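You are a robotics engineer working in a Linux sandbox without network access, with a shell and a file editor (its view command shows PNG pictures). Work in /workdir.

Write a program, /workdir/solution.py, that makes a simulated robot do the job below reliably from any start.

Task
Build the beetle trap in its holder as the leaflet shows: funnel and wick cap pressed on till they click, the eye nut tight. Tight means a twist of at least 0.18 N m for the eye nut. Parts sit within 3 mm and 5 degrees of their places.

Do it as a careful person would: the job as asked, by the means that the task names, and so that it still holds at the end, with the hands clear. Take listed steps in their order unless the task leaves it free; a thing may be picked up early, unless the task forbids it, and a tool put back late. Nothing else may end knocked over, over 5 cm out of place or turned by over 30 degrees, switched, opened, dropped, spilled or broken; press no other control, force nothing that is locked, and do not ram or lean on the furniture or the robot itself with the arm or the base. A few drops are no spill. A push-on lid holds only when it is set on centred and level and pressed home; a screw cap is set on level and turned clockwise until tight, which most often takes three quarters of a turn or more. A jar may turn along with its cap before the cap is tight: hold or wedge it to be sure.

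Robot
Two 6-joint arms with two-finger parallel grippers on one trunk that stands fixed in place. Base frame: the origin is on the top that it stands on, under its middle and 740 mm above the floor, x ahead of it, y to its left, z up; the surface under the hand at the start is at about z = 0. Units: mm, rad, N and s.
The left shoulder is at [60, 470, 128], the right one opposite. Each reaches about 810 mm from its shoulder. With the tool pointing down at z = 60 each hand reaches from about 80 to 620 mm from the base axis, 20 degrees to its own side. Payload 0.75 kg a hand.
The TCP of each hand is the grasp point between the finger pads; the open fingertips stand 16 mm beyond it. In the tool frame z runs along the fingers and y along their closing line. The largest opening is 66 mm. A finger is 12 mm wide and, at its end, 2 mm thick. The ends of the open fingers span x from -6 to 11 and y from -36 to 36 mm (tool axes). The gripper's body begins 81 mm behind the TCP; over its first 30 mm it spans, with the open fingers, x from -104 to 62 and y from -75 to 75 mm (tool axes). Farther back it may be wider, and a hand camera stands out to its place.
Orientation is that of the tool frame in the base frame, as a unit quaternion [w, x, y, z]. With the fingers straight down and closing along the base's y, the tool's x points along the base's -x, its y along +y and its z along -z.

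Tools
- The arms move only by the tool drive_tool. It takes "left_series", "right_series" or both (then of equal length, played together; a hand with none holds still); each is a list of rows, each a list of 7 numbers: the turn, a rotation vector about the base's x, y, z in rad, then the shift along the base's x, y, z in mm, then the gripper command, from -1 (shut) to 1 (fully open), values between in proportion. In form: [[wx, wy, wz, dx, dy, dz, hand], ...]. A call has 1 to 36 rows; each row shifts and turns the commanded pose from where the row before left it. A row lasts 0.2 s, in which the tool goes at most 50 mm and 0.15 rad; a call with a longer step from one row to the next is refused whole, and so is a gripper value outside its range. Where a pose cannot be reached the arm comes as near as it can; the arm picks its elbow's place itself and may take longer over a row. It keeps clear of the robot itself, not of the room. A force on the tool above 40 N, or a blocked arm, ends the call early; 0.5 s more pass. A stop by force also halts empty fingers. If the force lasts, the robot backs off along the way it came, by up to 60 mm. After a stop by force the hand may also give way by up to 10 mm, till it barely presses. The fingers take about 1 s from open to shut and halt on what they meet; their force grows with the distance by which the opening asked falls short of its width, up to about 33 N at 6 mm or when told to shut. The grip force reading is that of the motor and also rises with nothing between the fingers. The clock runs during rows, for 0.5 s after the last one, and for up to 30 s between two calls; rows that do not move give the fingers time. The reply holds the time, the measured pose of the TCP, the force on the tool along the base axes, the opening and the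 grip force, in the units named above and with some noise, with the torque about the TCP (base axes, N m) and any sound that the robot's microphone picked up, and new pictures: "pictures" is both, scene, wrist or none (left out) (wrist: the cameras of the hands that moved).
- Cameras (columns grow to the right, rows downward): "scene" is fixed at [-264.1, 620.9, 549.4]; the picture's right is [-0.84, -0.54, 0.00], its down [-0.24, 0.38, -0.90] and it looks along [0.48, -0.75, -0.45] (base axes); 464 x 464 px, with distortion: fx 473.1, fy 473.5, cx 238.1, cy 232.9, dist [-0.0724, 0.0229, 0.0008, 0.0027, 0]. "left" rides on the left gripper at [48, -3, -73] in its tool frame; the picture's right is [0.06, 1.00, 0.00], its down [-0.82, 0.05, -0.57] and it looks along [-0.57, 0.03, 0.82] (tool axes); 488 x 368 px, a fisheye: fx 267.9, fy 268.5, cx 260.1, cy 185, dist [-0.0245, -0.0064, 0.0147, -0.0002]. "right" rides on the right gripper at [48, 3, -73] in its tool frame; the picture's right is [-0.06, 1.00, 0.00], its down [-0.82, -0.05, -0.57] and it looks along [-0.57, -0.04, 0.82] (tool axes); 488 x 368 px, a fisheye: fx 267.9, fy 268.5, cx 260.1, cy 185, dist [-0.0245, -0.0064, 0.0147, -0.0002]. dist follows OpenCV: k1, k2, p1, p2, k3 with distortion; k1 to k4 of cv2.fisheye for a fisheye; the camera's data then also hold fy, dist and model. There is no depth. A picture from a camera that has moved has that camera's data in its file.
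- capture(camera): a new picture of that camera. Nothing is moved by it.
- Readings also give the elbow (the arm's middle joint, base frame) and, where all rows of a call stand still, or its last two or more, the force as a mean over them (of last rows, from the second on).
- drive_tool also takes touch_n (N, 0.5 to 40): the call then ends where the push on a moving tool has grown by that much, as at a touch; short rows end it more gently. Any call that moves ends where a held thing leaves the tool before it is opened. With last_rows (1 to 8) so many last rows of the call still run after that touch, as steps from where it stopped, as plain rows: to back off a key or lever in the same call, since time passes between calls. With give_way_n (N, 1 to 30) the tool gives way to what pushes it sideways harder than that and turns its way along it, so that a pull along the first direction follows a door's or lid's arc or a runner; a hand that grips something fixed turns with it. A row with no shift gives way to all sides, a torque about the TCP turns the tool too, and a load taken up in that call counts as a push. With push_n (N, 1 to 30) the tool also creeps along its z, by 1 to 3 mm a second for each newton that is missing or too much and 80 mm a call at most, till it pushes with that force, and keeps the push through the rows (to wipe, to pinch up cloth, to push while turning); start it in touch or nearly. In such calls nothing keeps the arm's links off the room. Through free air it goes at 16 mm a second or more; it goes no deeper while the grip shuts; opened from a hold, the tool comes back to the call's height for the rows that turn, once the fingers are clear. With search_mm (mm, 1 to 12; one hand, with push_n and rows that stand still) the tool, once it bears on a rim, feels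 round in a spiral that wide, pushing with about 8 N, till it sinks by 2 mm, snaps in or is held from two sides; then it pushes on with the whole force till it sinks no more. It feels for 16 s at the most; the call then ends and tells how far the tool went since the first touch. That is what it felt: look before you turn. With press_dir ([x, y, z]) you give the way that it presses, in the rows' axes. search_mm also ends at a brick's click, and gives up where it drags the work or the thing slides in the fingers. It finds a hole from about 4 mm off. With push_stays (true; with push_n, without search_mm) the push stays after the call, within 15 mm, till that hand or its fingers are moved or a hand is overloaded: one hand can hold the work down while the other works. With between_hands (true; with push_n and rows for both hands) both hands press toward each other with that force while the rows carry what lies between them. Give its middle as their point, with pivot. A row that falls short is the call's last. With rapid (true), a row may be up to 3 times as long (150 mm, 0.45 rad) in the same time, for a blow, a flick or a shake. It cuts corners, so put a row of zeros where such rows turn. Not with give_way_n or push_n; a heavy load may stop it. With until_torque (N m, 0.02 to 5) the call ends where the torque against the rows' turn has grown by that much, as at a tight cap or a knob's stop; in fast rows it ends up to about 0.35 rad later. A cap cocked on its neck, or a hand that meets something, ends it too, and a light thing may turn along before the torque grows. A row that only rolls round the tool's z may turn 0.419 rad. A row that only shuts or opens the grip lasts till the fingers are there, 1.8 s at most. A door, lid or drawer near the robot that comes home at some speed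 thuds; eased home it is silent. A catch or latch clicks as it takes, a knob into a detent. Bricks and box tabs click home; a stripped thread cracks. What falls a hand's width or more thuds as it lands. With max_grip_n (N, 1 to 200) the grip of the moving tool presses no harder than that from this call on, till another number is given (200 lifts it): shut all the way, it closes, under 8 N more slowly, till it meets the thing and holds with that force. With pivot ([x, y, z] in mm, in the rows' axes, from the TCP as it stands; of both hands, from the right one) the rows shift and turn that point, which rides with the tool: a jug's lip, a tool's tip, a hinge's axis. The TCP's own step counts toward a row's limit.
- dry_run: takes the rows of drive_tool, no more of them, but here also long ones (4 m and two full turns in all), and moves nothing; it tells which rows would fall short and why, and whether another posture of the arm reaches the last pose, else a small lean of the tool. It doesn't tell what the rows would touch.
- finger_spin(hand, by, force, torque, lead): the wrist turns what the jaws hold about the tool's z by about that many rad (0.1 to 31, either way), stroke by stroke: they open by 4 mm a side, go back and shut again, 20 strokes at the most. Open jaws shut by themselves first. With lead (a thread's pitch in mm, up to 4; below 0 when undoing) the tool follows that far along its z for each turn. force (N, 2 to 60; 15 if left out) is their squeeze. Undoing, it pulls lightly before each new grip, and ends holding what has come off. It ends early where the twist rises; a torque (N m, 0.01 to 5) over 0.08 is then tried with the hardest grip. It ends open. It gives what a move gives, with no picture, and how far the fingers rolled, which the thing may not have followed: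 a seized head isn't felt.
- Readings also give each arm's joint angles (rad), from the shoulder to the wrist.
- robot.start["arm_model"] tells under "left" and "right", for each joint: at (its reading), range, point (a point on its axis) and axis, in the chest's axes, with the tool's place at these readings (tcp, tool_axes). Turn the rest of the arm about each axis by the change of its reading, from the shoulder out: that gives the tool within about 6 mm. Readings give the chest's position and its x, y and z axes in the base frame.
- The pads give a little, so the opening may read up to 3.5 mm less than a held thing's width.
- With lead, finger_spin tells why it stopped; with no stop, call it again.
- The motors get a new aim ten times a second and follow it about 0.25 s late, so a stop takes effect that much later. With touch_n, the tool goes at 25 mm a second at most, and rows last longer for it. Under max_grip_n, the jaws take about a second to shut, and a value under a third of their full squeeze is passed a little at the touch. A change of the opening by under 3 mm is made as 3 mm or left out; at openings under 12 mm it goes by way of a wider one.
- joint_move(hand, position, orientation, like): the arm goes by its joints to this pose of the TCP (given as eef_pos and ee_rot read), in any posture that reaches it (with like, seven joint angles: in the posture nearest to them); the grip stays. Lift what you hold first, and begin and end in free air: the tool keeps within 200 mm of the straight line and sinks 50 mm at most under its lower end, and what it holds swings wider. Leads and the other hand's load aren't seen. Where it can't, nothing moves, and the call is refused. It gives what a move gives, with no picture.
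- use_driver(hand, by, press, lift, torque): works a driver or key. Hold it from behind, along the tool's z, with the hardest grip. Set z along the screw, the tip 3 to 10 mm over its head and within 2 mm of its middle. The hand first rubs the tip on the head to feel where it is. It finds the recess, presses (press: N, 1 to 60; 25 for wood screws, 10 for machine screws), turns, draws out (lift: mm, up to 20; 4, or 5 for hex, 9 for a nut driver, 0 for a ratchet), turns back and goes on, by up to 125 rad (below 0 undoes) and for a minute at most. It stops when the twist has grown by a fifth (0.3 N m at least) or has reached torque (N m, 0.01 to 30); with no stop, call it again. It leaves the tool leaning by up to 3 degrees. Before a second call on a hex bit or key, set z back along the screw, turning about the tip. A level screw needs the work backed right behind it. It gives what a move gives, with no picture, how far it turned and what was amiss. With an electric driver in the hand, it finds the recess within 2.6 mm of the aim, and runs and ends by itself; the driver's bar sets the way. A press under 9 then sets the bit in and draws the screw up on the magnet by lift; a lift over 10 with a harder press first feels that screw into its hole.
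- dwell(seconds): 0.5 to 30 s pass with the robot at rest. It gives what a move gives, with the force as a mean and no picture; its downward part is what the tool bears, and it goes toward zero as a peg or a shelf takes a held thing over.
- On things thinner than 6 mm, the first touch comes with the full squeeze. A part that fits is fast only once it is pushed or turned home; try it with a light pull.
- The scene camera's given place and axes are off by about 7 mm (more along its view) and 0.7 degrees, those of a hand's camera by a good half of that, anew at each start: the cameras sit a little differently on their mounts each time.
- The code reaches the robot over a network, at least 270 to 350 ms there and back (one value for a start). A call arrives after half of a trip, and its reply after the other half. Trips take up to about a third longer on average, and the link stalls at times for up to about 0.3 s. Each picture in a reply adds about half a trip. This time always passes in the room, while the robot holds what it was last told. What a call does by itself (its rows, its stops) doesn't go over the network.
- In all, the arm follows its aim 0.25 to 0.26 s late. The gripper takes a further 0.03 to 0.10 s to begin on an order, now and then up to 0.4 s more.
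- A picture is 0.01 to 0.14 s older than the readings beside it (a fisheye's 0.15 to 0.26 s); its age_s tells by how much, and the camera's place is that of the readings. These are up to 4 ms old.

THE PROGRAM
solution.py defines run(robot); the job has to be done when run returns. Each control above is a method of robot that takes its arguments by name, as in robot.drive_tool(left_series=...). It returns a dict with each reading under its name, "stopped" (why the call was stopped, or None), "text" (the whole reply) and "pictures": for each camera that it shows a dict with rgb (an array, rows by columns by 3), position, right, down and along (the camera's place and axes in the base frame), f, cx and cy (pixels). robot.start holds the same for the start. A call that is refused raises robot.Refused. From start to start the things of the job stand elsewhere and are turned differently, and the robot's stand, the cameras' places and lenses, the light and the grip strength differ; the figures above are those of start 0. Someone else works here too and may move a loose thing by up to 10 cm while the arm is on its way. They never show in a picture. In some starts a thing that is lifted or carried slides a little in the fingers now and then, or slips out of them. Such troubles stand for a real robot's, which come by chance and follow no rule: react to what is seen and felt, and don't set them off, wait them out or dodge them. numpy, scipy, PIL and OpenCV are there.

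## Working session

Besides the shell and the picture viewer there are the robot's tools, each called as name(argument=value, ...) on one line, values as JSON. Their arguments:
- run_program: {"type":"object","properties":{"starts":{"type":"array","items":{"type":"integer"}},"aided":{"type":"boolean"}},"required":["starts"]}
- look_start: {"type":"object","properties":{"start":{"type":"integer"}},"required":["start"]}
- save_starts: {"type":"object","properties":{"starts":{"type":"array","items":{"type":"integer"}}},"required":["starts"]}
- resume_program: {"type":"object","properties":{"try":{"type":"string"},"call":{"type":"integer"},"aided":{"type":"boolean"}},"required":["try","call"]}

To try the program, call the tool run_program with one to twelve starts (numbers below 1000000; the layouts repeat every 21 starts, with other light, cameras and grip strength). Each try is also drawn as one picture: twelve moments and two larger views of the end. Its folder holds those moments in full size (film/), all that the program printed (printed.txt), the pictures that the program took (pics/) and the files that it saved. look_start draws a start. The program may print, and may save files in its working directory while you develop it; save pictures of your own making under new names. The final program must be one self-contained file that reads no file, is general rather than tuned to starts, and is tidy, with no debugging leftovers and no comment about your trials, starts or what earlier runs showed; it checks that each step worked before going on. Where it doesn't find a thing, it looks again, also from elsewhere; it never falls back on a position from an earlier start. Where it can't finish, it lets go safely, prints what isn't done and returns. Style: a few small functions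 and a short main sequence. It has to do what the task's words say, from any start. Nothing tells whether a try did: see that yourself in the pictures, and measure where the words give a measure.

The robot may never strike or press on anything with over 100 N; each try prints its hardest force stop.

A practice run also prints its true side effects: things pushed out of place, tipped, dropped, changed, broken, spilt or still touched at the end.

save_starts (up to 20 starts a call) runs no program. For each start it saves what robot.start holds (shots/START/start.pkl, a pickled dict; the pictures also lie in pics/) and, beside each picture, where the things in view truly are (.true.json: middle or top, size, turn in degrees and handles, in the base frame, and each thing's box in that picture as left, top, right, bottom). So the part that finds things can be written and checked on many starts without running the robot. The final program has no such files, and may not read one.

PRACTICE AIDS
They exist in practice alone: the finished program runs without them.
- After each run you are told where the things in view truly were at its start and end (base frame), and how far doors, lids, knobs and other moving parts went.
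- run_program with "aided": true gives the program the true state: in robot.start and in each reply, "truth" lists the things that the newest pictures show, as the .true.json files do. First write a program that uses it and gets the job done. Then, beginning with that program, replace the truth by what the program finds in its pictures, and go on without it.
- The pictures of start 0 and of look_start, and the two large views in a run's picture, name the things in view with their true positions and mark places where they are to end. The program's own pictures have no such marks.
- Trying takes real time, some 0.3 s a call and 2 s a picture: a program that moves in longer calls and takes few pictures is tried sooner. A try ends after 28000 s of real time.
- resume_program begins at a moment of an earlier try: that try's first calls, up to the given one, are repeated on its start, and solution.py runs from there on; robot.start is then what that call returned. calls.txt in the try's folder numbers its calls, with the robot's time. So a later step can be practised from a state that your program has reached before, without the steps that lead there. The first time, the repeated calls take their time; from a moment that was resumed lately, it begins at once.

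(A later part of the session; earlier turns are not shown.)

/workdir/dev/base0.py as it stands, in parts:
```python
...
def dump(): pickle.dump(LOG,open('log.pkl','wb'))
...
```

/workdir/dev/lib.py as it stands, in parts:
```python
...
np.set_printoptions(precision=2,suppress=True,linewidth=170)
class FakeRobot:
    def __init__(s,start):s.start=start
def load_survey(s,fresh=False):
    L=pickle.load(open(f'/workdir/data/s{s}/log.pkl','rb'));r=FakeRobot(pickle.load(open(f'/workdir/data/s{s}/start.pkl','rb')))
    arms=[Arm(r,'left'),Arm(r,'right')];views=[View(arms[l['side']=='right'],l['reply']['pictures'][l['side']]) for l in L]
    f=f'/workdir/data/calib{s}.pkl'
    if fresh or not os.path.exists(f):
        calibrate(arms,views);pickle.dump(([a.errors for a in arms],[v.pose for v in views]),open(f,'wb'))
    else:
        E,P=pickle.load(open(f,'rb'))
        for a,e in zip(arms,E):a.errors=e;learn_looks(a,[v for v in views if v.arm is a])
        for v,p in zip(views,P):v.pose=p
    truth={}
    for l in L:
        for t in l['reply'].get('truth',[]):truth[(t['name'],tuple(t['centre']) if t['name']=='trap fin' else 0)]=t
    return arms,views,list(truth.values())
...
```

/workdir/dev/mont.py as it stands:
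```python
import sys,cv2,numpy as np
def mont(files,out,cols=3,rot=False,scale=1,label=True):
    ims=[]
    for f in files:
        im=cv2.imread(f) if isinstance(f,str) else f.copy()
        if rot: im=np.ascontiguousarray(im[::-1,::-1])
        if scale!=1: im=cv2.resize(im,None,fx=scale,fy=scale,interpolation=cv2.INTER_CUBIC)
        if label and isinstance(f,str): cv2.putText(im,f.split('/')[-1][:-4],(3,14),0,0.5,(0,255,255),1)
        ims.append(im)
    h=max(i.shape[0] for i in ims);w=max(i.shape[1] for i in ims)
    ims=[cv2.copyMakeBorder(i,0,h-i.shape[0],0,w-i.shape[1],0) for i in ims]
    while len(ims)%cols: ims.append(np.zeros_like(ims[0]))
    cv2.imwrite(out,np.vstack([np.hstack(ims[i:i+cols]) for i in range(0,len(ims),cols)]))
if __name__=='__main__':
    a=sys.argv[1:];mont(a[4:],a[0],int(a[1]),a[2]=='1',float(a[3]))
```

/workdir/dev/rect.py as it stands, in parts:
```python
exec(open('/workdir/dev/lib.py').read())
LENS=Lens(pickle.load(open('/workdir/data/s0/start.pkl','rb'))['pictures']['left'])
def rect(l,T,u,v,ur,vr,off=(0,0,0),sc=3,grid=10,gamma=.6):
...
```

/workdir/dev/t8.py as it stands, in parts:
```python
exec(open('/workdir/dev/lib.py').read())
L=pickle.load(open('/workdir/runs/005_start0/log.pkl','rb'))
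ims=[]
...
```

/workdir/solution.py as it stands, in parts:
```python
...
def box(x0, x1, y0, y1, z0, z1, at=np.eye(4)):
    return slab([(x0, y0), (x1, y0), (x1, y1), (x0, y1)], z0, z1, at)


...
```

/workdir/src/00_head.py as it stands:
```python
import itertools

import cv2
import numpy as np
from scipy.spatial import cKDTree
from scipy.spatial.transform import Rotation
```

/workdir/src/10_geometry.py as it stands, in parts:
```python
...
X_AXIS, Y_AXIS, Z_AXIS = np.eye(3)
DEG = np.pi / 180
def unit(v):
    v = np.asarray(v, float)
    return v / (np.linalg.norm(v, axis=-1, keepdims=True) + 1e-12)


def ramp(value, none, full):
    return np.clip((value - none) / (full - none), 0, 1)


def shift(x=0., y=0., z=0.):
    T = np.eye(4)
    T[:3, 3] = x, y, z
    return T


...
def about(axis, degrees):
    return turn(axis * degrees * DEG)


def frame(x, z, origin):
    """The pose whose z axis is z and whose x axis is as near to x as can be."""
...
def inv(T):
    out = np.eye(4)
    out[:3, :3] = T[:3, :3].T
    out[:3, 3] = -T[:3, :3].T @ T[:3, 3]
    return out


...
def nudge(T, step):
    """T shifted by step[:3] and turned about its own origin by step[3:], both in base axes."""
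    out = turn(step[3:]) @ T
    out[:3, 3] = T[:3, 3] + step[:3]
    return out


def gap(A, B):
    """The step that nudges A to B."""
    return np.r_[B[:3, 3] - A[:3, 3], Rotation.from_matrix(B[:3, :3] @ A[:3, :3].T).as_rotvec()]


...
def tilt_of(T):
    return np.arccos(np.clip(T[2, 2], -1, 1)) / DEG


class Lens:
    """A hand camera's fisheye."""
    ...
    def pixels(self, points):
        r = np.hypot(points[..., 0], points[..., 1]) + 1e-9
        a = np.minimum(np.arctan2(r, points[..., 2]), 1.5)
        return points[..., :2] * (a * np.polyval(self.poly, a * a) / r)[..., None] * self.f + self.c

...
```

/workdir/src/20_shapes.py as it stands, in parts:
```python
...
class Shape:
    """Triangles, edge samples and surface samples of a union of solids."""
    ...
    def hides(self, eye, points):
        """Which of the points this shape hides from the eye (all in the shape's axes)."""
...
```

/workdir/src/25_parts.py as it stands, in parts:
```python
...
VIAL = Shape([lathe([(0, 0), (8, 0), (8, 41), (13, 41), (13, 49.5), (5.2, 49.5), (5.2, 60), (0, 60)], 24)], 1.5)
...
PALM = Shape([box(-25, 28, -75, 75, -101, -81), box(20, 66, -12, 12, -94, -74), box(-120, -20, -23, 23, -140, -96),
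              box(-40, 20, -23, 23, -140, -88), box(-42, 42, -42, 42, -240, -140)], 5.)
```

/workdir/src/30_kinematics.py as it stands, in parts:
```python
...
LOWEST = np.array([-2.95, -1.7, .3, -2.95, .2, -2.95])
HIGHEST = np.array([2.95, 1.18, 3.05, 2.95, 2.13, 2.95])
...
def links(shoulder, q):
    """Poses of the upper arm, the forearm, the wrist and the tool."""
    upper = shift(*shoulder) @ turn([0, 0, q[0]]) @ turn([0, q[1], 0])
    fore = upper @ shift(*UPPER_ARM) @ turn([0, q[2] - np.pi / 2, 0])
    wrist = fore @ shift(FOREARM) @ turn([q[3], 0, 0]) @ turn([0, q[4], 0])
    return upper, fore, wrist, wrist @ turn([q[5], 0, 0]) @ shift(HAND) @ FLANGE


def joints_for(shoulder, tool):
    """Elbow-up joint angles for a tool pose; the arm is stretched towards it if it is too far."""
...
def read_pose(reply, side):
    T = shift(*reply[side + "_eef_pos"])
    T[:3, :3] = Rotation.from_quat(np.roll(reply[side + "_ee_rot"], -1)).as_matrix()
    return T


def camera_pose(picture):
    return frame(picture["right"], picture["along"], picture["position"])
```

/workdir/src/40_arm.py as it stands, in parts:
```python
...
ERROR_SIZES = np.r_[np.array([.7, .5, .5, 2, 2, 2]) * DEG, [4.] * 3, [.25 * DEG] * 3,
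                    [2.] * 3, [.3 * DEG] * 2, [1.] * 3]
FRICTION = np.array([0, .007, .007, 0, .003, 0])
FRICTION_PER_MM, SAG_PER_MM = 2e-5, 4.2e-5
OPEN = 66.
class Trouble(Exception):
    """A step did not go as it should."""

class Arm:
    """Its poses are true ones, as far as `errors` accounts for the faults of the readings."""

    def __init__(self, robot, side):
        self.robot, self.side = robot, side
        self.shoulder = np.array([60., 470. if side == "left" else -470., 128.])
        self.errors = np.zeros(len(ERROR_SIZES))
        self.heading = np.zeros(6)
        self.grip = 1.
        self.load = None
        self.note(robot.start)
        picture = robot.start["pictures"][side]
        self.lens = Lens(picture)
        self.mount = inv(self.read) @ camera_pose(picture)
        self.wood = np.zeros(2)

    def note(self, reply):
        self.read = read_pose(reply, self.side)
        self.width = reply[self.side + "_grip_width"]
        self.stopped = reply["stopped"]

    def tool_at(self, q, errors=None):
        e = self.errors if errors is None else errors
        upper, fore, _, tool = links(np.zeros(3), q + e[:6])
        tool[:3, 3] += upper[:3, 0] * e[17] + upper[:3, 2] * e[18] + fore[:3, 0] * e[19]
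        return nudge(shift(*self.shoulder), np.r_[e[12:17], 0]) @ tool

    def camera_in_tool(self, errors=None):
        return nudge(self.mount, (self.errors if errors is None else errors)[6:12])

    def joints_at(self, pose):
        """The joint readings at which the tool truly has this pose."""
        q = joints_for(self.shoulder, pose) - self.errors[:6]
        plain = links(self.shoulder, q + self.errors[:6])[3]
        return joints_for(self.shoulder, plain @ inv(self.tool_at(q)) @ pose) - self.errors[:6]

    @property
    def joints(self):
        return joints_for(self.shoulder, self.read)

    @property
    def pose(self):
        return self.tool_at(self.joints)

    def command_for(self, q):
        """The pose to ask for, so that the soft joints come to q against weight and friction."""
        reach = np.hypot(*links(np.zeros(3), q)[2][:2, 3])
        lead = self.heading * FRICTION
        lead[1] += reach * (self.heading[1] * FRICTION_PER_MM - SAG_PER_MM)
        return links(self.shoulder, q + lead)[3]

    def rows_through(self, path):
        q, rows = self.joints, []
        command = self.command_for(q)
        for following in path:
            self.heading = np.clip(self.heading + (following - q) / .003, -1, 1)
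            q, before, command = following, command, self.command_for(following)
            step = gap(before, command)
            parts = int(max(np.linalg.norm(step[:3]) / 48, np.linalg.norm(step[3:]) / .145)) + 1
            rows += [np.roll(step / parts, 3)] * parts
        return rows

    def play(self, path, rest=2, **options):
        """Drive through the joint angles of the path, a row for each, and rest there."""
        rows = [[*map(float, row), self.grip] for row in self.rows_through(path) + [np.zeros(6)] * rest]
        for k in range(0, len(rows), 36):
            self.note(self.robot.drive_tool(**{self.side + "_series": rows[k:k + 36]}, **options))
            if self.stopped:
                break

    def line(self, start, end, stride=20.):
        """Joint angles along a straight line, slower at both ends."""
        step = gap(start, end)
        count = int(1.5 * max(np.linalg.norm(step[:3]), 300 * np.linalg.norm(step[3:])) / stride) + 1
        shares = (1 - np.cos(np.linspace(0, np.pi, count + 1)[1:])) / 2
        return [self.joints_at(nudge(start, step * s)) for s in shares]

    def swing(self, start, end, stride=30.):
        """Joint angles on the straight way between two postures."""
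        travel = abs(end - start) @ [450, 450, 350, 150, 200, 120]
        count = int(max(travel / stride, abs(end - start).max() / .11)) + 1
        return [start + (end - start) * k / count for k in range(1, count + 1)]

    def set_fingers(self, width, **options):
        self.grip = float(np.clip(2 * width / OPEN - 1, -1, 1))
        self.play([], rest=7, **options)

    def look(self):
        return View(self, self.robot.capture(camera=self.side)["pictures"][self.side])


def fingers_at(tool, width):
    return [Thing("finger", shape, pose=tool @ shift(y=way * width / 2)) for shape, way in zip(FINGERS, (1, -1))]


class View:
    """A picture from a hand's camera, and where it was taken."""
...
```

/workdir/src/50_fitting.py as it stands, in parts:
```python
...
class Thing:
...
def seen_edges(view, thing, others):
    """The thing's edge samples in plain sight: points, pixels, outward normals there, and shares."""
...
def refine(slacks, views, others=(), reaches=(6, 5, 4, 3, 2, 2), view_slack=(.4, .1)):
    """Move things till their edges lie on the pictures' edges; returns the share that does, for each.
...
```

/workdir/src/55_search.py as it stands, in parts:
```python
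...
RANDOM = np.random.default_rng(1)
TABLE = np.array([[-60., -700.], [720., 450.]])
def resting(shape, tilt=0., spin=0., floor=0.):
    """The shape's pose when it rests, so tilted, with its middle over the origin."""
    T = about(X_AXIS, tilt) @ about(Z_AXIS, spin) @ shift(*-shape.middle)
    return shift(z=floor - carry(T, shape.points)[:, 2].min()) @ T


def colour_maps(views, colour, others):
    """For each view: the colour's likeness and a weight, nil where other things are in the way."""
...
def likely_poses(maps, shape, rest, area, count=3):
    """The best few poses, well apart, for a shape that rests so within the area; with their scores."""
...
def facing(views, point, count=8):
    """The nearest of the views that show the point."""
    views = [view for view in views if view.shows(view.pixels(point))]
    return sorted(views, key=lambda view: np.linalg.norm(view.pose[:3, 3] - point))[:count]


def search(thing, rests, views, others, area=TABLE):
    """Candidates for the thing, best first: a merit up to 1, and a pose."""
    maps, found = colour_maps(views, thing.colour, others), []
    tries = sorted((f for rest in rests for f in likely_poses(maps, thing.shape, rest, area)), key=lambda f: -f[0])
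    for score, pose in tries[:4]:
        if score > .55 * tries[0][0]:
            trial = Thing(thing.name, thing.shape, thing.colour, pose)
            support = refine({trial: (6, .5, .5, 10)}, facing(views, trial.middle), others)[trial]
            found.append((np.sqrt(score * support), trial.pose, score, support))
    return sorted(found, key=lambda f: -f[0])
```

View /workdir/m.png

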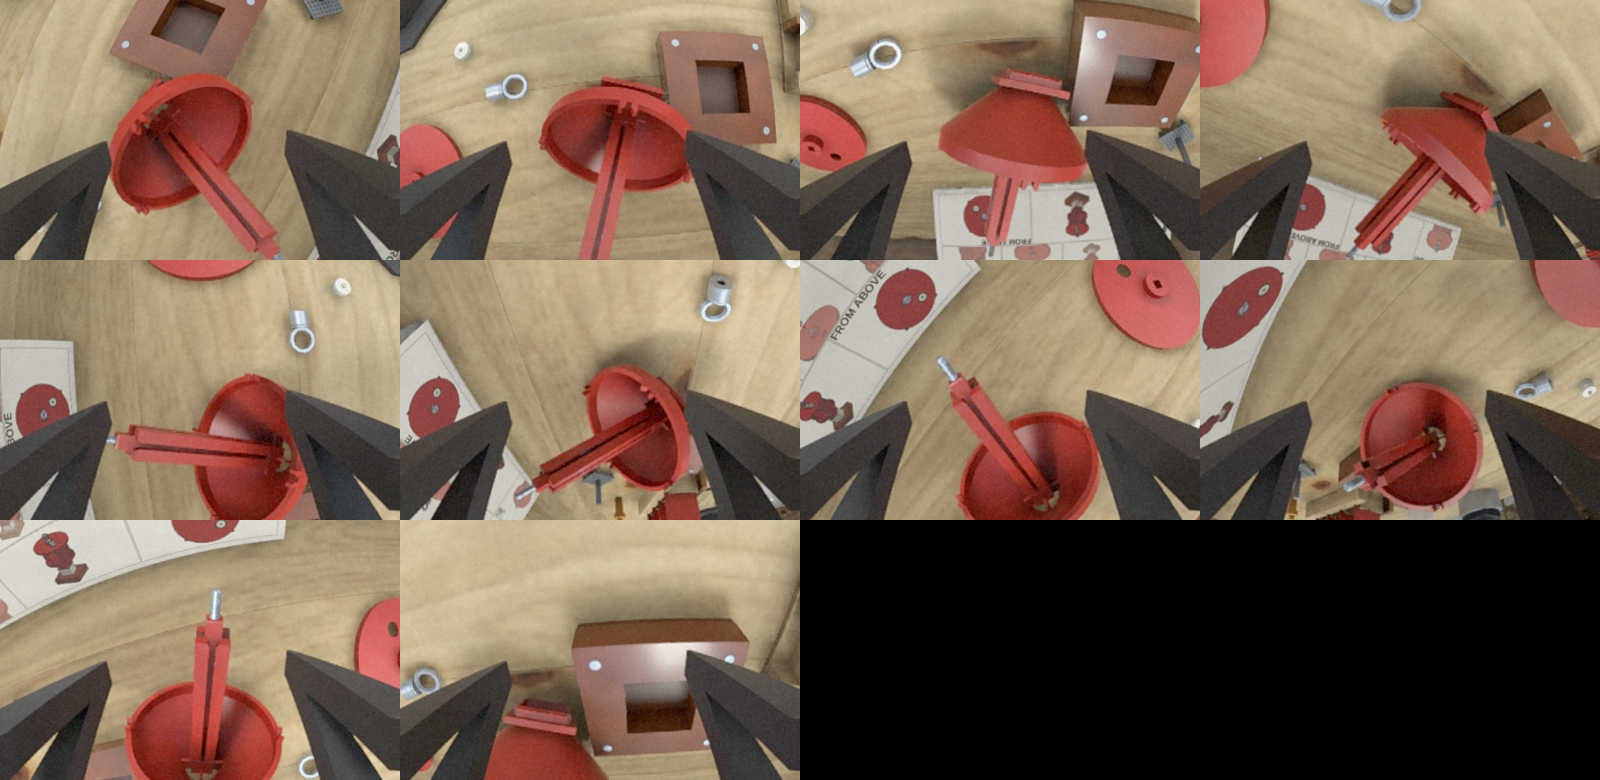

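```bash
cd /workdir; python - <<'E'
p='/workdir/src/40_arm.py';s=open(p).read()
i=s.index('class Arm:');j=s.index('def fingers_at')
s=s[:i]+'''class Arm:
    """Its poses are true ones, as far as `errors` accounts for the faults of the readings."""

    def __init__(self, robot, side, things):
        self.robot, self.side, self.things, self.other = robot, side, things, None
        self.shoulder = np.array([60., 470. if side == "left" else -470., 128.])
        self.errors, self.heading, self.wood = np.zeros(len(ERROR_SIZES)), np.zeros(6), np.zeros(2)
        self.fingers, self.load, self.hold = 1., None, None
        self.note(robot.start)
        self.goal = self.joints
        picture = robot.start["pictures"][side]
        self.lens = Lens(picture)
        self.mount = inv(self.read) @ camera_pose(picture)

    def note(self, reply):
        self.reply, self.read = reply, read_pose(reply, self.side)
        self.width = reply[self.side + "_grip_width"]
        if self.load:
            self.load.pose = self.pose @ self.hold

    def carry(self, part):
        """From now on the part (or nothing) moves with the tool."""
        self.load, self.hold = part, part and inv(self.pose) @ part.pose

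    def tool_at(self, q, errors=None):
        e = self.errors if errors is None else errors
        upper, fore, _, tool = links(np.zeros(3), q + e[:6])
        tool[:3, 3] += upper[:3, 0] * e[17] + upper[:3, 2] * e[18] + fore[:3, 0] * e[19]
        return nudge(shift(*self.shoulder), np.r_[e[12:17], 0]) @ tool

    def camera_in_tool(self, errors=None):
        return nudge(self.mount, (self.errors if errors is None else errors)[6:12])

    def joints_at(self, pose):
        """The joint readings at which the tool truly has this pose."""
        q = joints_for(self.shoulder, pose) - self.errors[:6]
        plain = links(self.shoulder, q + self.errors[:6])[3]
        return joints_for(self.shoulder, plain @ inv(self.tool_at(q)) @ pose) - self.errors[:6]

    @property
    def joints(self):
        return joints_for(self.shoulder, self.read)

    @property
    def pose(self):
        return self.tool_at(self.joints)

    def body(self, q, width):
        upper, fore = links(self.shoulder, q + self.errors[:6])[:2]
        tool = self.tool_at(q)
        return [Thing("upper arm", UPPER_LINK, pose=upper), Thing("forearm", FORE_LINK, pose=fore),
                Thing("palm", PALM, pose=tool), *fingers_at(tool, width)]

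    def command_for(self, q):
        """The pose to ask for, so that the soft joints come to q against weight and friction."""
        reach = np.hypot(*links(np.zeros(3), q)[2][:2, 3])
        lead = self.heading * FRICTION
        lead[1] += reach * (self.heading[1] * FRICTION_PER_MM - SAG_PER_MM)
        return links(self.shoulder, q + lead)[3]

    def rows_through(self, path):
        rows, command = [], self.command_for(self.goal)
        for q in path:
            self.heading = np.clip(self.heading + (q - self.goal) / .003, -1, 1)
            self.goal, before, command = q, command, self.command_for(q)
            step = gap(before, command)
            parts = int(max(np.linalg.norm(step[:3]) / 48, np.linalg.norm(step[3:]) / .145)) + 1
            rows += [np.roll(step / parts, 3)] * parts
        return rows

    def play(self, path, rest=1, **options):
        """Drive through the joint angles of the path, a row for each; tells if it got to the end."""
        rows = [[*map(float, row), self.fingers] for row in self.rows_through(path) + [np.zeros(6)] * rest]
        for k in range(0, len(rows), 36):
            self.note(self.robot.drive_tool(**{self.side + "_series": rows[k:k + 36]}, **options))
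            if self.reply["stopped"]:
                self.goal = self.joints
                return False
        return True

    def line(self, start, end, stride=20.):
        """Joint angles along a straight line, slower at both ends."""
        step = gap(start, end)
        count = int(1.5 * max(np.linalg.norm(step[:3]), 300 * np.linalg.norm(step[3:])) / stride) + 1
        shares = (1 - np.cos(np.linspace(0, np.pi, count + 1)[1:])) / 2
        return [self.joints_at(nudge(start, step * s)) for s in shares]

    def glide(self, pose, stride=12., **options):
        """Go straight on from where the tool was last sent, even if something has held it back."""
        return self.play(self.line(self.tool_at(self.goal), pose, stride), **options)

    def move(self, pose, stride=12., **options):
        """Go straight on through free air, making up for what the last move fell short."""
        self.goal = self.joints
        return self.glide(pose, stride, **options)

    def set_fingers(self, width, **options):
        self.fingers = float(np.clip(2 * width / OPEN - 1, -1, 1))
        self.play([], rest=8, **options)

    def look(self):
        view = View(self, self.robot.capture(camera=self.side)["pictures"][self.side])
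        view.hands = self.other.body(self.other.joints, self.other.width)
        return view


def swing(start, end, stride=30.):
    """Joint angles on the straight way between two postures."""
    count = int(max(effort(start, end) / stride, abs(end - start).max() / .11)) + 1
    return [start + (end - start) * k / count for k in range(1, count + 1)]


def effort(start, end):
    """About how far the hand travels between two postures."""
    return np.linalg.norm((end - start) * [500, 500, 400, 180, 220, 140])


'''+s[j:]
open(p,'w').write(s)
p='/workdir/src/25_parts.py';s=open(p).read()
s=s.replace('''box(-42, 42, -42, 42, -240, -140)], 5.)''','''box(-42, 42, -42, 42, -240, -140)], 7.)
FORE_LINK = Shape([box(-30, 270, -35, 35, -30, 30)], 12.)
UPPER_LINK = Shape([box(-25, 25, -35, 35, 120, 330), box(25, 90, -35, 35, 270, 330)], 12.)''')
open(p,'w').write(s)
E
sed -i "s/arms=\[Arm(r,'left'),Arm(r,'right')\];/things=[];arms=[Arm(r,'left',things),Arm(r,'right',things)];arms[0].other,arms[1].other=arms[::-1];/" dev/lib.py
cat > src/60_planning.py <<'E'


# ---------------------------------------------------------------- reach and clearance

LONGEST = 596.
DOWN = about(Y_AXIS, 180)


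def ease(arm, q):
    """How far (mm, roughly) a posture is from the arm's limits; below zero it is beyond them."""
    span = np.linalg.norm(links(np.zeros(3), q)[2][:3, 3])
    return min(LONGEST - span, 150 * (q - LOWEST).min(), 150 * (HIGHEST - q).min(), 150 * (2.2 - abs(q[3])))


def hand_points(width):
    """Points on the hand, each with the room that it wants beyond the fingers' own."""
    fingers = [carry(finger.pose, finger.shape.cloud) for finger in fingers_at(np.eye(4), width)]
    points = np.concatenate([PALM.cloud, *fingers])
    return points, 5 * ramp(points[:, 2], -20, -100)


class Space:
    """What an arm has to keep clear of."""

    def __init__(self, arm, without=(), alone=False):
        self.arm = arm
        things = [t for t in arm.things if t.pose is not None and t not in without and t is not arm.load]
        things += [] if alone else arm.other.body(arm.other.joints, arm.other.width)
        self.tree = cKDTree(np.concatenate([carry(t.pose, t.shape.cloud) for t in things]))

    def around(self, points, spare=0.):
        distance = self.tree.query(points, distance_upper_bound=32)[0]
        return min(20., (np.minimum(distance, points[:, 2] + 2) - spare).min())

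    def clearance(self, q, width, load=None):
        """The least room (mm, 20 at most) around the arm, its hand and the points of its load."""
        upper, fore = links(self.arm.shoulder, q + self.arm.errors[:6])[:2]
        tool, (hand, spare) = self.arm.tool_at(q), hand_points(width)
        own = carry(inv(fore) @ tool, PALM.cloud[PALM.cloud[:, 2] > -141])
        rooms = [self.around(carry(tool, hand), spare),
                 self.around(np.r_[carry(upper, UPPER_LINK.cloud), carry(fore, FORE_LINK.cloud)], 10.),
                 np.linalg.norm(own - np.clip(own * X_AXIS, 0, 260), axis=1).min() - 30]
        return min(rooms + ([] if load is None else [self.around(carry(tool, load))]))

    def room(self, poses, width):
        """The least of ease and clearance over several poses of the tool."""
        postures = [self.arm.joints_at(pose) for pose in poses]
        room = min(ease(self.arm, q) + 3 for q in postures)
        if any(effort(a, b) > 600 for a, b in itertools.pairwise(postures)):
            return -1.
        for q in postures:
            if room > 0:
                room = min(room, self.clearance(q, width))
        return room


def find_way(arm, end):
    """Postures that lead to the end, clear of everything."""
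    space, start = Space(arm), arm.joints
    load = arm.load and carry(arm.hold, arm.load.shape.cloud[::2])
    ends = [(q, space.clearance(q, arm.width, load)) for q in (start, end)]
    tilt = max(tilt_of(arm.tool_at(q) @ arm.hold) for q in (start, end)) if arm.load else 0

    def passable(a, b):
        postures = swing(a, b, 18.)
        for q in (postures[k] for k in RANDOM.permutation(len(postures))):
            if space.clearance(q, arm.width, load) < min(16, *(c - 1.5 + .06 * effort(q, e) for e, c in ends)):
                return False
            if arm.load and arm.load.shape is VIAL and tilt_of(arm.tool_at(q) @ arm.hold) > tilt + 20:
                return False
        return True

    if passable(start, end):
        return [end]
    trees = [[start]], [[end]]
    for attempt in range(500):
        middle = start + (end - start) * RANDOM.uniform() + [0, -.15, -.05, 0, 0, 0]
        via = middle + RANDOM.normal(size=6) * min(.1 + attempt / 150, .7)
        if ease(arm, via) < 0 or space.clearance(via, arm.width, load) < 18:
            continue
        reached = []
        for tree in trees:
            nearest = sorted(tree, key=lambda way: effort(way[0], way[-1]) + 1.5 * effort(way[-1], via))[:2]
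            reached.append(next((way + [via] for way in nearest if passable(way[-1], via)), None))
            tree += [reached[-1]] if reached[-1] else []
        if all(reached):
            return reached[0][1:] + reached[1][-2::-1]
    raise Trouble(f"the {arm.side} arm finds no free way")


def travel(arm, end):
    arm.goal = arm.joints
    stops = [arm.joints, *find_way(arm, end)]
    if not arm.play([q for a, b in itertools.pairwise(stops) for q in swing(a, b, 22. if arm.load else 32.) + [b]]):
        raise Trouble(f"the {arm.side} arm was stopped on its way")


def park(arm):
    posture = np.array([0, -40, 115, 0, 95, 0]) * DEG
    if effort(arm.joints, posture) > 60:
        travel(arm, posture)


# ---------------------------------------------------------------- choosing where to look from

def in_sight(eye, points, things):
    free = np.ones(len(points), bool)
    for thing in things:
        if free.any():
            free[free] = ~thing.hides(eye, points[free])
    return free


def vantage(arm, target, taken=(), distance=150., rise=25., prefer=None):
    """A posture that shows the target's surroundings well, and from another side than the views taken."""
    space, camera = Space(arm), shift(*-arm.camera_in_tool()[:3, 3])
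    screens = arm.other.body(arm.other.joints, arm.other.width)
    spots = target + 14 * unit(np.array(list(itertools.product((-1, 0, 1), repeat=3))))
    tries = []
    for heading, up, far in itertools.product(range(0, 360, 15), (-12, 0, 15, 35), (1, 1.3, 1.8)):
        way = carry(about(Z_AXIS, heading) @ about(Y_AXIS, -min(rise + up, 85)), X_AXIS)
        merit = -abs(up) / 40 - np.log(far) * 2 - sum(2.5 * (way @ unit(v.pose[:3, 3] - target)) ** 2 for v in taken)
        merit += 0 if prefer is None else 3 * abs(unit(way[:2]) @ prefer[:2]) ** 3
        tries.append((merit, way, target + way * distance * far))
    best = -np.inf, None
    for merit, way, eye in sorted(tries, key=lambda t: -t[0]):
        if merit < best[0]:
            break
        tools = [frame(Z_AXIS, -way, eye) @ about(Z_AXIS, roll) @ about(Y_AXIS, 20) @ camera
                 for roll in range(0, 360, 45)]
        postures = [q for q in map(arm.joints_at, tools) if ease(arm, q) > 8]
        postures = sorted(postures, key=lambda q: effort(arm.joints, q) + 150 * abs(q[3]))[:4]
        q = next((q for q in postures if space.clearance(q, OPEN) > 16), None)
        if q is not None:
            tall = [t for t in arm.things if t.pose is not None and np.linalg.norm(t.middle - target) > t.shape.radius + 15]
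            merit -= 4 * (1 - in_sight(eye, spots, screens + tall).mean()) + effort(arm.joints, q) / 1500
            best = max(best, (merit, q), key=lambda b: b[0])
    return best[1]


def observe(arm, target, count=1, taken=(), **wishes):
    """Pictures of the target from so many sides, as far as the arm gets there."""
    views = []
    for _ in range(count):
        posture = vantage(arm, target, [*taken, *views], **wishes)
        if posture is not None:
            travel(arm, posture)
            views.append(arm.look())
    return views
E
```

```text
(no output)
```

```bash
cd /workdir; python - <<'E'
p='/workdir/src/60_planning.py';s=open(p).read()
s=s.replace('''    if not arm.play([q for a, b in itertools.pairwise(stops) for q in swing(a, b, 22. if arm.load else 32.) + [b]]):
''','''    path = [q for a, b in itertools.pairwise(stops) for q in swing(a, b, 22. if arm.load else 32.) + [b]]
    if not arm.play(path):
''')
open(p,'w').write(s)
p='/workdir/src/55_search.py';s=open(p).read()
i=s.index('def search(')
s=s[:i]+'''def search(thing, rests, views, others, area):
    """The thing's likeliest pose within the area, and a merit for it, up to 1."""
    maps, best = colour_maps(views, thing.colour, others), (0., None)
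    tries = sorted((f for rest in rests for f in likely_poses(maps, thing.shape, rest, area)), key=lambda f: -f[0])
    for score, pose in tries[:5]:
        if score > .55 * tries[0][0]:
            trial = Thing(thing.name, thing.shape, thing.colour, pose)
            support = refine({trial: (6, .5, .5, 10)}, facing(views, trial.middle), others)[trial]
            best = max(best, (np.sqrt(score * support), trial.pose), key=lambda b: b[0])
    return best
'''
open(p,'w').write(s)
p='/workdir/src/00_head.py';s=open(p).read()
s=s.replace("import itertools\n","import collections\nimport functools\nimport itertools\n")
open(p,'w').write(s)
E
cat > src/65_kit.py <<'E'


# ---------------------------------------------------------------- the kit

Grip = collections.namedtuple("Grip", "pose width cost")


def pinches(point, width, yaws, leans, depth=4., cost=0.):
    """Grips in a part's axes: the pads meet at the point, and the hand leans by so many degrees."""
    return [Grip(shift(*point) @ about(Z_AXIS, yaw) @ DOWN @ about(Y_AXIS, lean) @ shift(-3, 0, -depth), width, cost)
            for yaw in yaws for lean in leans]


class Part(Thing):
    """rests: how it may lie about, the usual ways first; stands: how it may be set down; sure: merit that proves a find."""

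    def __init__(self, name, shape, colour, grips, rests, stands=None, sure=.42, squeeze=200):
        super().__init__(name, shape, colour)
        self.grips, self.rests, self.stands = grips, rests, stands or rests[:1]
        self.sure, self.squeeze = sure, squeeze


def make_parts():
    square, round_, steep = range(0, 360, 90), range(0, 360, 20), range(-30, 31, 10)
    fin_grips = [grip for x in (-18, 0, 18) for z in (108, 85, 65)
                 for grip in pinches((x, 0, z), 3., (0, 180), range(-105, 106, 15), 0.)]
    return [
        Part("roof", ROOF, "red", pinches((0, 0, 18.5), 32., round_, steep, 11.), [resting(ROOF)]),
        *[Part(f"fin {k}", FIN, "red", fin_grips, [resting(FIN, floor=8)]) for k in (1, 2, 3, 4)],
        Part("funnel", FUNNEL, "red", pinches((0, 0, 125), 20.6, square, range(-90, 91, 15), 0.),
             [resting(FUNNEL), resting(FUNNEL, 54)]),
        Part("jar", JAR, "pale", pinches((0, 0, 58), 54., square, range(-60, 61, 15)), [resting(JAR)], squeeze=20),
        Part("strainer", STRAINER, "pale", pinches((0, 0, 51), 9.4, range(0, 360, 30), range(-40, 41, 10), 6.),
             [resting(STRAINER)], sure=.45),
        Part("cap", CAP, "pale", pinches((0, 0, 8.5), 22., round_, steep, 11.), [resting(CAP)], sure=.62),
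        Part("nut", NUT, "pale", pinches((0, 0, 9.5), 20., (0, 180), range(-20, 21, 5), 9.)
             + pinches((0, 0, 9.5), 20., (90, 270), [*range(-130, -39, 4), *range(42, 131, 4)], 9.),
             [resting(NUT), resting(NUT, 104)], [resting(NUT, tilt) for tilt in (0, -8, 8, 104)], sure=.52),
        Part("vial", VIAL, "amber", pinches((0, 0, 46), 26., round_, range(-45, 46, 15), 8.),
             [resting(VIAL), resting(VIAL, floor=8)], sure=.33)]


def fixtures():
    return [Thing("mast foot", MAST_FOOT, pose=shift()), Thing("mast", MAST, pose=shift()),
            Thing("left foot", ARM_FOOT, pose=shift(60, 470)), Thing("right foot", ARM_FOOT, pose=shift(60, -470))]


def named(things, name):
    return next(thing for thing in things if thing.name == name)


def known(things, but=None):
    return [thing for thing in things if thing.pose is not None and thing is not but]
E
cat > src/70_finding.py <<'E'


# ---------------------------------------------------------------- finding things

SURVEY = {
    "left": [(-25, -25, 110, -35, 95, -35), (-25, -15, 105, -35, 65, -120), (-45, 10, 75, -35, 80, -150),
             (-35, 10, 70, -40, 120, -100), (-55, 20, 50, -25, 115, -60), (-105, -20, 110, 40, 105, -75),
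             (-105, -40, 120, 35, 75, 145), (-70, 10, 70, 35, 85, 80), (-65, 25, 40, 20, 110, 110),
             (-55, 20, 55, 35, 115, 140), (30, -45, 120, -30, 85, 85)],
    "right": [(85, -40, 115, -40, 95, -110), (85, -20, 105, -30, 105, -90), (70, 10, 75, -30, 75, -125),
              (55, 15, 55, -30, 120, -115), (25, -20, 110, -40, 85, -75), (-10, 0, 75, -20, 110, -120),
              (-30, -30, 115, 40, 95, 65), (-30, 10, 65, 20, 105, 145), (-40, -45, 125, 15, 60, 145),
              (30, 25, 45, 35, 110, 130), (55, 25, 45, 35, 100, 85), (80, -30, 115, -35, 100, 95),
              (65, -40, 115, 35, 85, 50), (60, -15, 100, 30, 105, 35)]}
PARKED = np.array([0, -40, 115, 0, 95, 0]) * DEG


def first_survey(arms):
    """Pictures of the whole table, from high above all that stands on it."""
    for arm in arms:
        arm.glide(shift(z=max(0., 275 - arm.pose[2, 3])) @ arm.pose)
    views = []
    arms[1].play(swing(arms[1].goal, PARKED))
    for arm in arms:
        for posture in SURVEY[arm.side]:
            arm.play(swing(arm.goal, np.array(posture) * DEG), rest=2)
            views.append(arm.look())
    return views


def find(thing, rests, views, things, sure, area=TABLE):
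    """Search the views for the thing; its pose is None unless it is found beyond doubt."""
    for _ in range(3):
        merit, pose = search(thing, rests, views, known(things, thing), area)
        if merit > sure + .08:
            break
        rests = [*rests]
    DBG("find", thing.name, merit, pose is not None and pose[:3, 3])
    thing.pose = pose if merit > sure else None
    return thing.pose is not None


def find_rack(views, things):
    """The fins show where the rack is, and the rack which way they point."""
    tops, rack = Thing("fin tops", FIN_TOPS, "red"), named(things, "rack")
    if not find(tops, [resting(FIN_TOPS, floor=44)], views, things, .36):
        return
    views = facing(views, tops.middle)
    ways = [Thing("rack", RACK, "brown", tops.pose @ about(Z_AXIS, angle)) for angle in (0, 180)]
    way = np.argmax([refine({way: (.5, .1, .1, .3)}, views, [tops], (3, 2))[way] for way in ways])
    rack.pose = tops.pose @ about(Z_AXIS, 180 * way)
    for k, y in enumerate(SLOTS, 1):
        named(things, f"fin {k}").pose = rack.pose @ shift(0, y, 8)


def find_all(views, things):
    """Big things first, so that they are not taken for small ones."""
    for name in ("roof", "rack", "funnel", "holder", "leaflet", "jar", "strainer", "cap", "nut", "vial"):
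        thing = named(things, name)
        if name == "rack":
            find_rack(views, things)
        elif isinstance(thing, Part):
            find(thing, thing.rests, views, things, thing.sure)
        else:
            find(thing, [resting(thing.shape)], views, things, .45)
E
cat > src/75_handling.py <<'E'


# ---------------------------------------------------------------- taking things and setting them down

APPROACH = 70.
Move = collections.namedtuple("Move", "arm grip end")


def opening(grip):
    return min(OPEN, grip.width + 18)


def taking(tool):
    """The tool's poses on its way to a part, and away with it."""
    return [shift(z=55) @ tool, tool, tool @ shift(z=-APPROACH / 2), tool @ shift(z=-APPROACH)]


def leaving(tool, rise):
    """The tool's poses on its way down with a part, and away without it."""
    return [shift(z=rise) @ tool, shift(z=rise / 2) @ tool, tool, tool @ shift(z=-30)]


def slant(tool):
    return np.arccos(np.clip(-tool[2, 2], -1, 1)) / DEG


class Planner:
    """Chooses arm and grip that bring a part from one pose to another with the most room to spare."""

    def __init__(self, arms, part):
        self.arms, self.part, self.rooms = arms, part, {}
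        self.spaces = {arm: Space(arm, [part], alone=True) for arm in arms}
        tree = cKDTree(part.shape.cloud)
        self.grips = [grip for grip in part.grips if all(
            tree.query(carry(grip.pose @ shift(z=back), hand_points(opening(grip))[0]), distance_upper_bound=4)[0].min() > 3
            for back in (0, -15, -30))]

    def room(self, arm, grip, pose, rise=None):
        """Room for taking the part at this pose, or with a rise given, for leaving it there."""
        key = arm, id(grip), pose.tobytes(), rise
        if key not in self.rooms:
            tool = pose @ grip.pose
            poses, width = (taking(tool), opening(grip)) if rise is None else (leaving(tool, rise), grip.width + 8)
            self.rooms[key] = self.spaces[arm].room(poses, width) if slant(tool) < 110 else -1.
        return self.rooms[key]

    def moves(self, start, ends, rise, arms=None):
        """All feasible moves with their merits, lazily, the cheapest first; start or ends may be None."""
        options = []
        for arm, grip, end in itertools.product(arms or self.arms, self.grips, ends or [None]):
            slants = [slant(pose @ grip.pose) for pose in (start, end) if pose is not None]
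            options.append((grip.cost + sum(slants) / 40 + (arm.side == "left"), Move(arm, grip, end)))
        for cost, move in sorted(options, key=lambda option: option[0]):
            room = 7. if move.end is None else self.room(move.arm, move.grip, move.end, rise)
            if room > 1.5 and start is not None:
                room = min(room, self.room(move.arm, move.grip, start))
            if room > 1.5:
                yield cost, min(room, 7.) - cost, move

    def best(self, start, ends, rise):
        best = -np.inf, None
        for cost, merit, move in self.moves(start, ends, rise):
            if 7 - cost <= best[0]:
                break
            best = max(best, (merit, move), key=lambda b: b[0])
        return best[1]

    def free_places(self):
        for _ in range(150):
            stand = self.part.stands[RANDOM.integers(len(self.part.stands))]
            pose = shift(*RANDOM.uniform([130, -400], [480, 120])) @ about(Z_AXIS, RANDOM.uniform(0, 360)) @ stand
            if self.spaces[self.arms[0]].tree.query(carry(pose, self.part.shape.cloud))[0].min() > 35:
                yield pose

    def first_move(self, seats, rise):
        """The move to one of the seats, or else the first of those that lead there over the table."""
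        for last in (True, False, False):
            move = self.best(self.part.pose, seats, rise)
            if move:
                return move, last
            places = (pose for pose in self.free_places() if next(self.moves(pose, seats, rise), None))
            seats, rise = list(itertools.islice(places, 12)), 50.
            if not seats:
                break
        raise Trouble(f"no hand can bring the {self.part.name} to its place")


def holds(arm, width):
    return max(width - 5, .6) < arm.width < width + 2.5


def recheck(arm, part, slack):
    """Look if the part is still where it was thought to be, and correct its pose."""
    view, before = arm.look(), part.pose
    support = refine({part: slack}, [view], known(arm.things), (10, 8, 6, 4, 3, 2, 2), (.2, .05))[part]
    DBG("recheck", part.name, support, gap(before, part.pose))
    SHOW([view], [part], "recheck")
    if support < .3:
        part.pose = before
        raise Trouble(f"the {part.name} is not where it was")


def take(arm, part, grip):
    park(arm.other)
    arm.set_fingers(OPEN)
    travel(arm, arm.joints_at(part.pose @ grip.pose @ shift(z=-APPROACH)))
    recheck(arm, part, (4, .5, .7, 4))
    arm.set_fingers(opening(grip))
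    for back in (25, 8, 0):
        if not arm.move(part.pose @ grip.pose @ shift(z=-back)):
            raise Trouble(f"the hand met something near the {part.name}")
        DBG("take", back, gap(part.pose @ grip.pose @ shift(z=-back), arm.pose))
    arm.set_fingers(0., max_grip_n=part.squeeze)
    DBG("grip", part.name, arm.width, grip.width, arm.reply[arm.side + "_gripper_force"])
    if not holds(arm, grip.width):
        raise Trouble(f"the hand missed the {part.name}")
    arm.carry(part)
    arm.hold[1, 3] = inv(grip.pose)[1, 3]
    arm.glide(shift(z=55) @ arm.pose)


def let_go(arm, width):
    """Open the fingers a little and draw them back."""
    arm.set_fingers(width + 9)
    arm.carry(None)
    arm.move(arm.pose @ shift(z=-30))


def set_down(arm, part, pose, grip):
    tool = pose @ inv(arm.hold)
    travel(arm, arm.joints_at(shift(z=50) @ tool))
    for height in (15, 5):
        arm.move(shift(z=height) @ tool)
    arm.glide(shift(z=-1.5) @ tool, 3.)
    DBG("set down", gap(tool, arm.pose))
    let_go(arm, grip.width)
    part.pose = pose


def fetch(arms, part, seats, rise):
    """Get the part into a hand that can bring it to one of the seats; returns that move."""
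    for _ in range(3):
        move, last = Planner(arms, part).first_move(seats, rise)
        DBG("move", part.name, move.arm.side, last, slant(part.pose @ move.grip.pose), slant(move.end @ move.grip.pose))
        take(move.arm, part, move.grip)
        if last:
            return move
        set_down(move.arm, part, move.end, move.grip)
    raise Trouble(f"the {part.name} does not get within reach")
E
cat > src/80_joining.py <<'E'


# ---------------------------------------------------------------- joining parts

class Joint:
    """A held part on its way to its seat on the base; at the entry height it first meets the base."""

    def __init__(self, arm, base, seat, entry, mouth):
        self.arm, self.part, self.base, self.seat, self.entry, self.mouth = arm, arm.load, base, seat, entry, mouth

    def tool_at(self, height, x=0., y=0.):
        return self.base.pose @ self.seat @ shift(x, y, height) @ inv(self.arm.hold)

    @property
    def offset(self):
        return gap(np.eye(4), inv(self.base.pose @ self.seat) @ self.part.pose)

    def sight(self, count=2):
        """Measure in fresh pictures how part and base lie to each other."""
        arm, before = self.arm, self.part.pose
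        views = [*observe(arm.other, carry(self.base.pose, self.mouth), count), arm.look()]
        others, base_before = known(arm.things) + arm.body(arm.joints, arm.width)[2:], self.base.pose
        support = refine({self.part: (4, 4, 3, 3), self.base: (2, 1, .5, 1)}, views, others,
                         (12, 10, 8, 6, 4, 3, 2, 2), (1.5, .3))
        DBG("sight", *support.values(), gap(before, self.part.pose), gap(base_before, self.base.pose))
        SHOW(views, [self.part, self.base], "sight", others)
        arm.carry(self.part)

    def descend(self):
        for above in (10, 6, 3):
            self.arm.move(self.tool_at(self.entry + above), 3.)
            DBG("above", above, self.offset)
        self.arm.move(self.tool_at(self.entry - 6), 2.)
        DBG("in", self.offset, self.arm.reply[self.arm.side + "_wrist_force"])
        return self.offset[2] < self.entry - 3


def join(arms, part, base, seats, entry, mouth, press=2.):
    move = fetch(arms, part, [base.pose @ seat for seat in seats], entry + 25)
    joint = Joint(move.arm, base, inv(base.pose) @ move.end, entry, mouth)
    arm = move.arm
    travel(arm, arm.joints_at(joint.tool_at(entry + 25)))
    arm.move(joint.tool_at(entry + 15))
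    joint.sight()
    if not joint.descend():
        raise Trouble("stuck")
    arm.glide(joint.tool_at(4), 5.)
    DBG("low", joint.offset, arm.reply[arm.side + "_wrist_force"])
    arm.glide(joint.tool_at(-press), 2.)
    DBG("pressed", joint.offset, arm.reply["text"])
    arm.glide(joint.tool_at(0), 2.)
    let_go(arm, move.grip.width)
    views = observe(arm.other, part.middle, 2)
    support = refine({part: (3, 3, 2, 2), base: (2, 1, .5, 1)}, views, known(arm.things), view_slack=(1.5, .3))
    DBG("seated", *support.values(), joint.offset)
    SHOW(views, [part, base], "seated", known(arm.things))
E
cat > src/90_main.py <<'E'


# ---------------------------------------------------------------- the job

def set_up(robot):
    things = [*fixtures(), *make_parts(), Thing("holder", HOLDER, "brown"), Thing("rack", RACK, "brown"),
              Thing("leaflet", LEAFLET, "pale")]
    arms = left, right = Arm(robot, "left", things), Arm(robot, "right", things)
    left.other, right.other = right, left
    return arms, things
E
cat > dev/h.py <<'E'


import pickle,os,time,re,traceback
np.set_printoptions(precision=1,suppress=True,linewidth=200)
_T0=time.time();_N=[0,0];_log=open('dbg.txt','a')
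def _f(a):
    if isinstance(a,np.ndarray) and a.shape==(6,):return '['+' '.join('%.1f'%x for x in a*[1,1,1,57.3,57.3,57.3])+']'
    if isinstance(a,(np.ndarray,list,tuple)) and np.ndim(a)==1:return '['+' '.join('%.1f'%x for x in a)+']'
    if isinstance(a,(float,np.floating)):return '%.2f'%a
    return str(a)
def DBG(*a):print('c%d'%_N[0],*map(_f,a),file=_log,flush=True)
def SHOW(views,things,tag,others=()):
    _N[1]+=1;ims=[]
    for v in views:
        uv=[seen_edges(v,t,[*things,*others,*v.hands])[1] for t in things]
        al=uv[0] if len(uv[0]) else v.pixels(things[0].middle)[None]
        c=(al.max(0)+al.min(0))/2;h=np.clip((al.max(0)-al.min(0)).max()*.6+25,50,190);size=480
        s=size/(2*h)*(-1 if v.pose[2,1]>0 else 1);M=np.array([[s,0,size/2-s*c[0]],[0,s,size/2-s*c[1]]])
        im=cv2.warpAffine(np.ascontiguousarray(v.rgb[...,::-1]),M,(size,size),flags=cv2.INTER_CUBIC);im=(255*(im/255.)**.75).astype(np.uint8)
        for u,col in zip(uv,itertools.cycle([(255,255,0),(0,255,0),(0,255,255)])):
            for p in (u@M[:,:2].T+M[:,2]):cv2.circle(im,tuple(int(x*8) for x in p),5,col,-1,cv2.LINE_AA,3)
        cv2.putText(im,'%d c%d %s %s'%(_N[1],_N[0],tag,v.arm.side),(3,14),0,.5,(0,255,255),1);ims.append(im)
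    if ims:cv2.imwrite('show_%03d_%s.jpg'%(_N[1],tag),np.hstack(ims),[cv2.IMWRITE_JPEG_QUALITY,90])
    pickle.dump(dict(views=[dict(side=v.arm.side,rgb=v.rgb,pose=v.pose,width=v.width,joints=v.joints,hands=[(t.name,t.pose) for t in v.hands]) for v in views],
      things=[(t.name,t.pose) for t in things],others=[(t.name,t.pose) for t in others],arms={v.arm.side:(v.arm.errors,v.arm.wood) for v in views}),open('show_%03d.pkl'%_N[1],'wb'))
class Counted:
    def __init__(s,robot):s.r=robot;s.start=robot.start;s.Refused=robot.Refused
    def __getattr__(s,name):
        def call(**k):
            r=getattr(s.r,name)(**k);_N[0]+=1
            if r.get('stopped'):DBG('STOPPED',r['stopped'])
            m=re.search(r'(?im)^.*(sound|heard|click|thud).*$',r.get('text') or '')
            if m:DBG('SOUND',m.group(0)[:200])
            return r
        return call
_KEEP=('errors','heading','wood','fingers','hold','goal','mount','lens','read','width')
def CHECKPOINT(arms,tag):
    st=dict(n=_N[0],arms=[{k:(getattr(a,k) if k!='lens' else a.lens.__dict__) for k in _KEEP}|{'load':a.load and a.load.name} for a in arms],things={t.name:t.pose for t in arms[0].things})
    pickle.dump(st,open('ck_%s.pkl'%tag,'wb'));DBG('CHECKPOINT',tag,'t=%d real=%d cpu=%d'%(arms[1].reply['t'],time.time()-_T0,time.process_time()))
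def START():return int(re.search(r'start(\d+)',os.getcwd()).group(1))
def begin(robot,ck=None):
    robot=Counted(robot);s=START()
    if ck:
        live=robot.start;robot.start=pickle.load(open('/workdir/data/s0/start.pkl','rb'))
    arms,things=set_up(robot)
    if ck:
        st=pickle.load(open('/workdir/runs/'+ck,'rb'));_N[0]=st['n']
        for t in things:t.pose=st['things'].get(t.name)
        for a,d in zip(arms,st['arms']):
            for k in _KEEP:
                if k!='lens':setattr(a,k,d[k])
            a.load=d['load'] and named(things,d['load'])
    else:
        st=pickle.load(open(f'/workdir/data/world{s}.pkl','rb'))
        for t in things:t.pose=st['things'].get(t.name)
        for a,e,w in zip(arms,st['errors'],st['wood']):a.errors,a.wood=e,w
        for a in arms:a.move(shift(z=max(0.,290-a.pose[2,3]))@a.pose)
    return arms,things
E
cat > dev/mkworld.py <<'E'
exec(open('/workdir/dev/lib.py').read())
for s in eval(sys.argv[1]):
    arms,views,truth=load_survey(s);things=set_up(arms[0].robot)[1];msg=[]
    DBG=lambda *a:msg.append('%s %d'%(a[1][:5],100*a[2]))
    find_all(views,things);print(s,*msg,[t.name for t in things if t.pose is None],sep=' | ',flush=True)
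    pickle.dump(dict(things={t.name:t.pose for t in things},errors=[a.errors for a in arms],wood=[a.wood for a in arms]),open(f'data/world{s}.pkl','wb'))
E
sed -i 's/^class FakeRobot:/DBG=SHOW=CHECKPOINT=lambda *a:None\nclass FakeRobot:/' dev/lib.py
sed -i '/        rests = \[\*rests\]/d' src/70_finding.py
export OMP_NUM_THREADS=1 OPENBLAS_NUM_THREADS=1; python dev/mkworld.py "range(0,11)" > /tmp/a & python dev/mkworld.py "range(11,21)" > /tmp/b; wait; cat /tmp/a /tmp/b
```

```text
0 | roof 72 | fin t 55 | funne 63 | holde 61 | leafl 72 | jar 59 | strai 55 | cap 77 | nut 63 | vial 66 | []
1 | roof 68 | fin t 50 | funne 60 | holde 56 | leafl 64 | jar 61 | strai 53 | cap 72 | nut 57 | vial 54 | []
2 | roof 70 | fin t 54 | funne 52 | holde 56 | leafl 72 | jar 53 | strai 50 | cap 73 | nut 63 | vial 48 | []
3 | roof 70 | fin t 58 | funne 60 | holde 57 | leafl 77 | jar 61 | strai 55 | cap 76 | nut 65 | vial 62 | []
4 | roof 72 | fin t 56 | funne 59 | holde 58 | leafl 76 | jar 59 | strai 57 | cap 77 | nut 62 | vial 66 | []
5 | roof 70 | fin t 59 | funne 59 | holde 57 | leafl 76 | jar 55 | strai 58 | cap 75 | nut 59 | vial 43 | []
6 | roof 70 | fin t 51 | funne 63 | holde 57 | leafl 76 | jar 60 | strai 59 | cap 73 | nut 58 | vial 69 | []
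7 | roof 70 | fin t 55 | funne 65 | holde 59 | leafl 68 | jar 65 | strai 54 | cap 73 | nut 62 | vial 61 | []
8 | roof 72 | fin t 59 | funne 63 | holde 57 | leafl 72 | jar 63 | strai 54 | cap 72 | nut 61 | vial 56 | []
9 | roof 69 | fin t 56 | funne 60 | holde 57 | leafl 69 | jar 57 | strai 59 | cap 76 | nut 59 | vial 50 | []
10 | roof 70 | fin t 56 | funne 58 | holde 57 | leafl 74 | jar 68 | strai 56 | cap 52 | nut 60 | vial 10 | ['cap', 'vial']
11 | roof 71 | fin t 55 | funne 59 | holde 57 | leafl 77 | jar 62 | strai 55 | cap 73 | nut 61 | vial 57 | []
12 | roof 69 | fin t 61 | funne 58 | holde 55 | leafl 71 | jar 60 | strai 55 | cap 72 | nut 61 | vial 54 | []
13 | roof 72 | fin t 46 | funne 59 | holde 54 | leafl 76 | jar 59 | strai 53 | cap 77 | nut 65 | vial 64 | []
14 | roof 70 | fin t 52 | funne 62 | holde 56 | leafl 71 | jar 67 | strai 54 | cap 75 | nut 62 | vial 64 | []
15 | roof 55 | fin t 43 | funne 60 | holde 55 | leafl 68 | jar 56 | strai 55 | cap 66 | nut 59 | vial 55 | []
16 | roof 65 | fin t 47 | funne 63 | holde 56 | leafl 64 | jar 51 | strai 57 | cap 66 | nut 60 | vial 47 | []
17 | roof 70 | fin t 53 | funne 59 | holde 54 | leafl 75 | jar 54 | strai 54 | cap 72 | nut 59 | vial 69 | []
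18 | roof 71 | fin t 51 | funne 59 | holde 56 | leafl 78 | jar 55 | strai 54 | cap 74 | nut 62 | vial 67 | []
19 | roof 67 | fin t 52 | funne 60 | holde 55 | leafl 75 | jar 55 | strai 55 | cap 72 | nut 49 | vial 42 | ['nut']
20 | roof 70 | fin t 55 | funne 62 | holde 58 | leafl 75 | jar 55 | strai 53 | cap 79 | nut 61 | vial 40 | []
```

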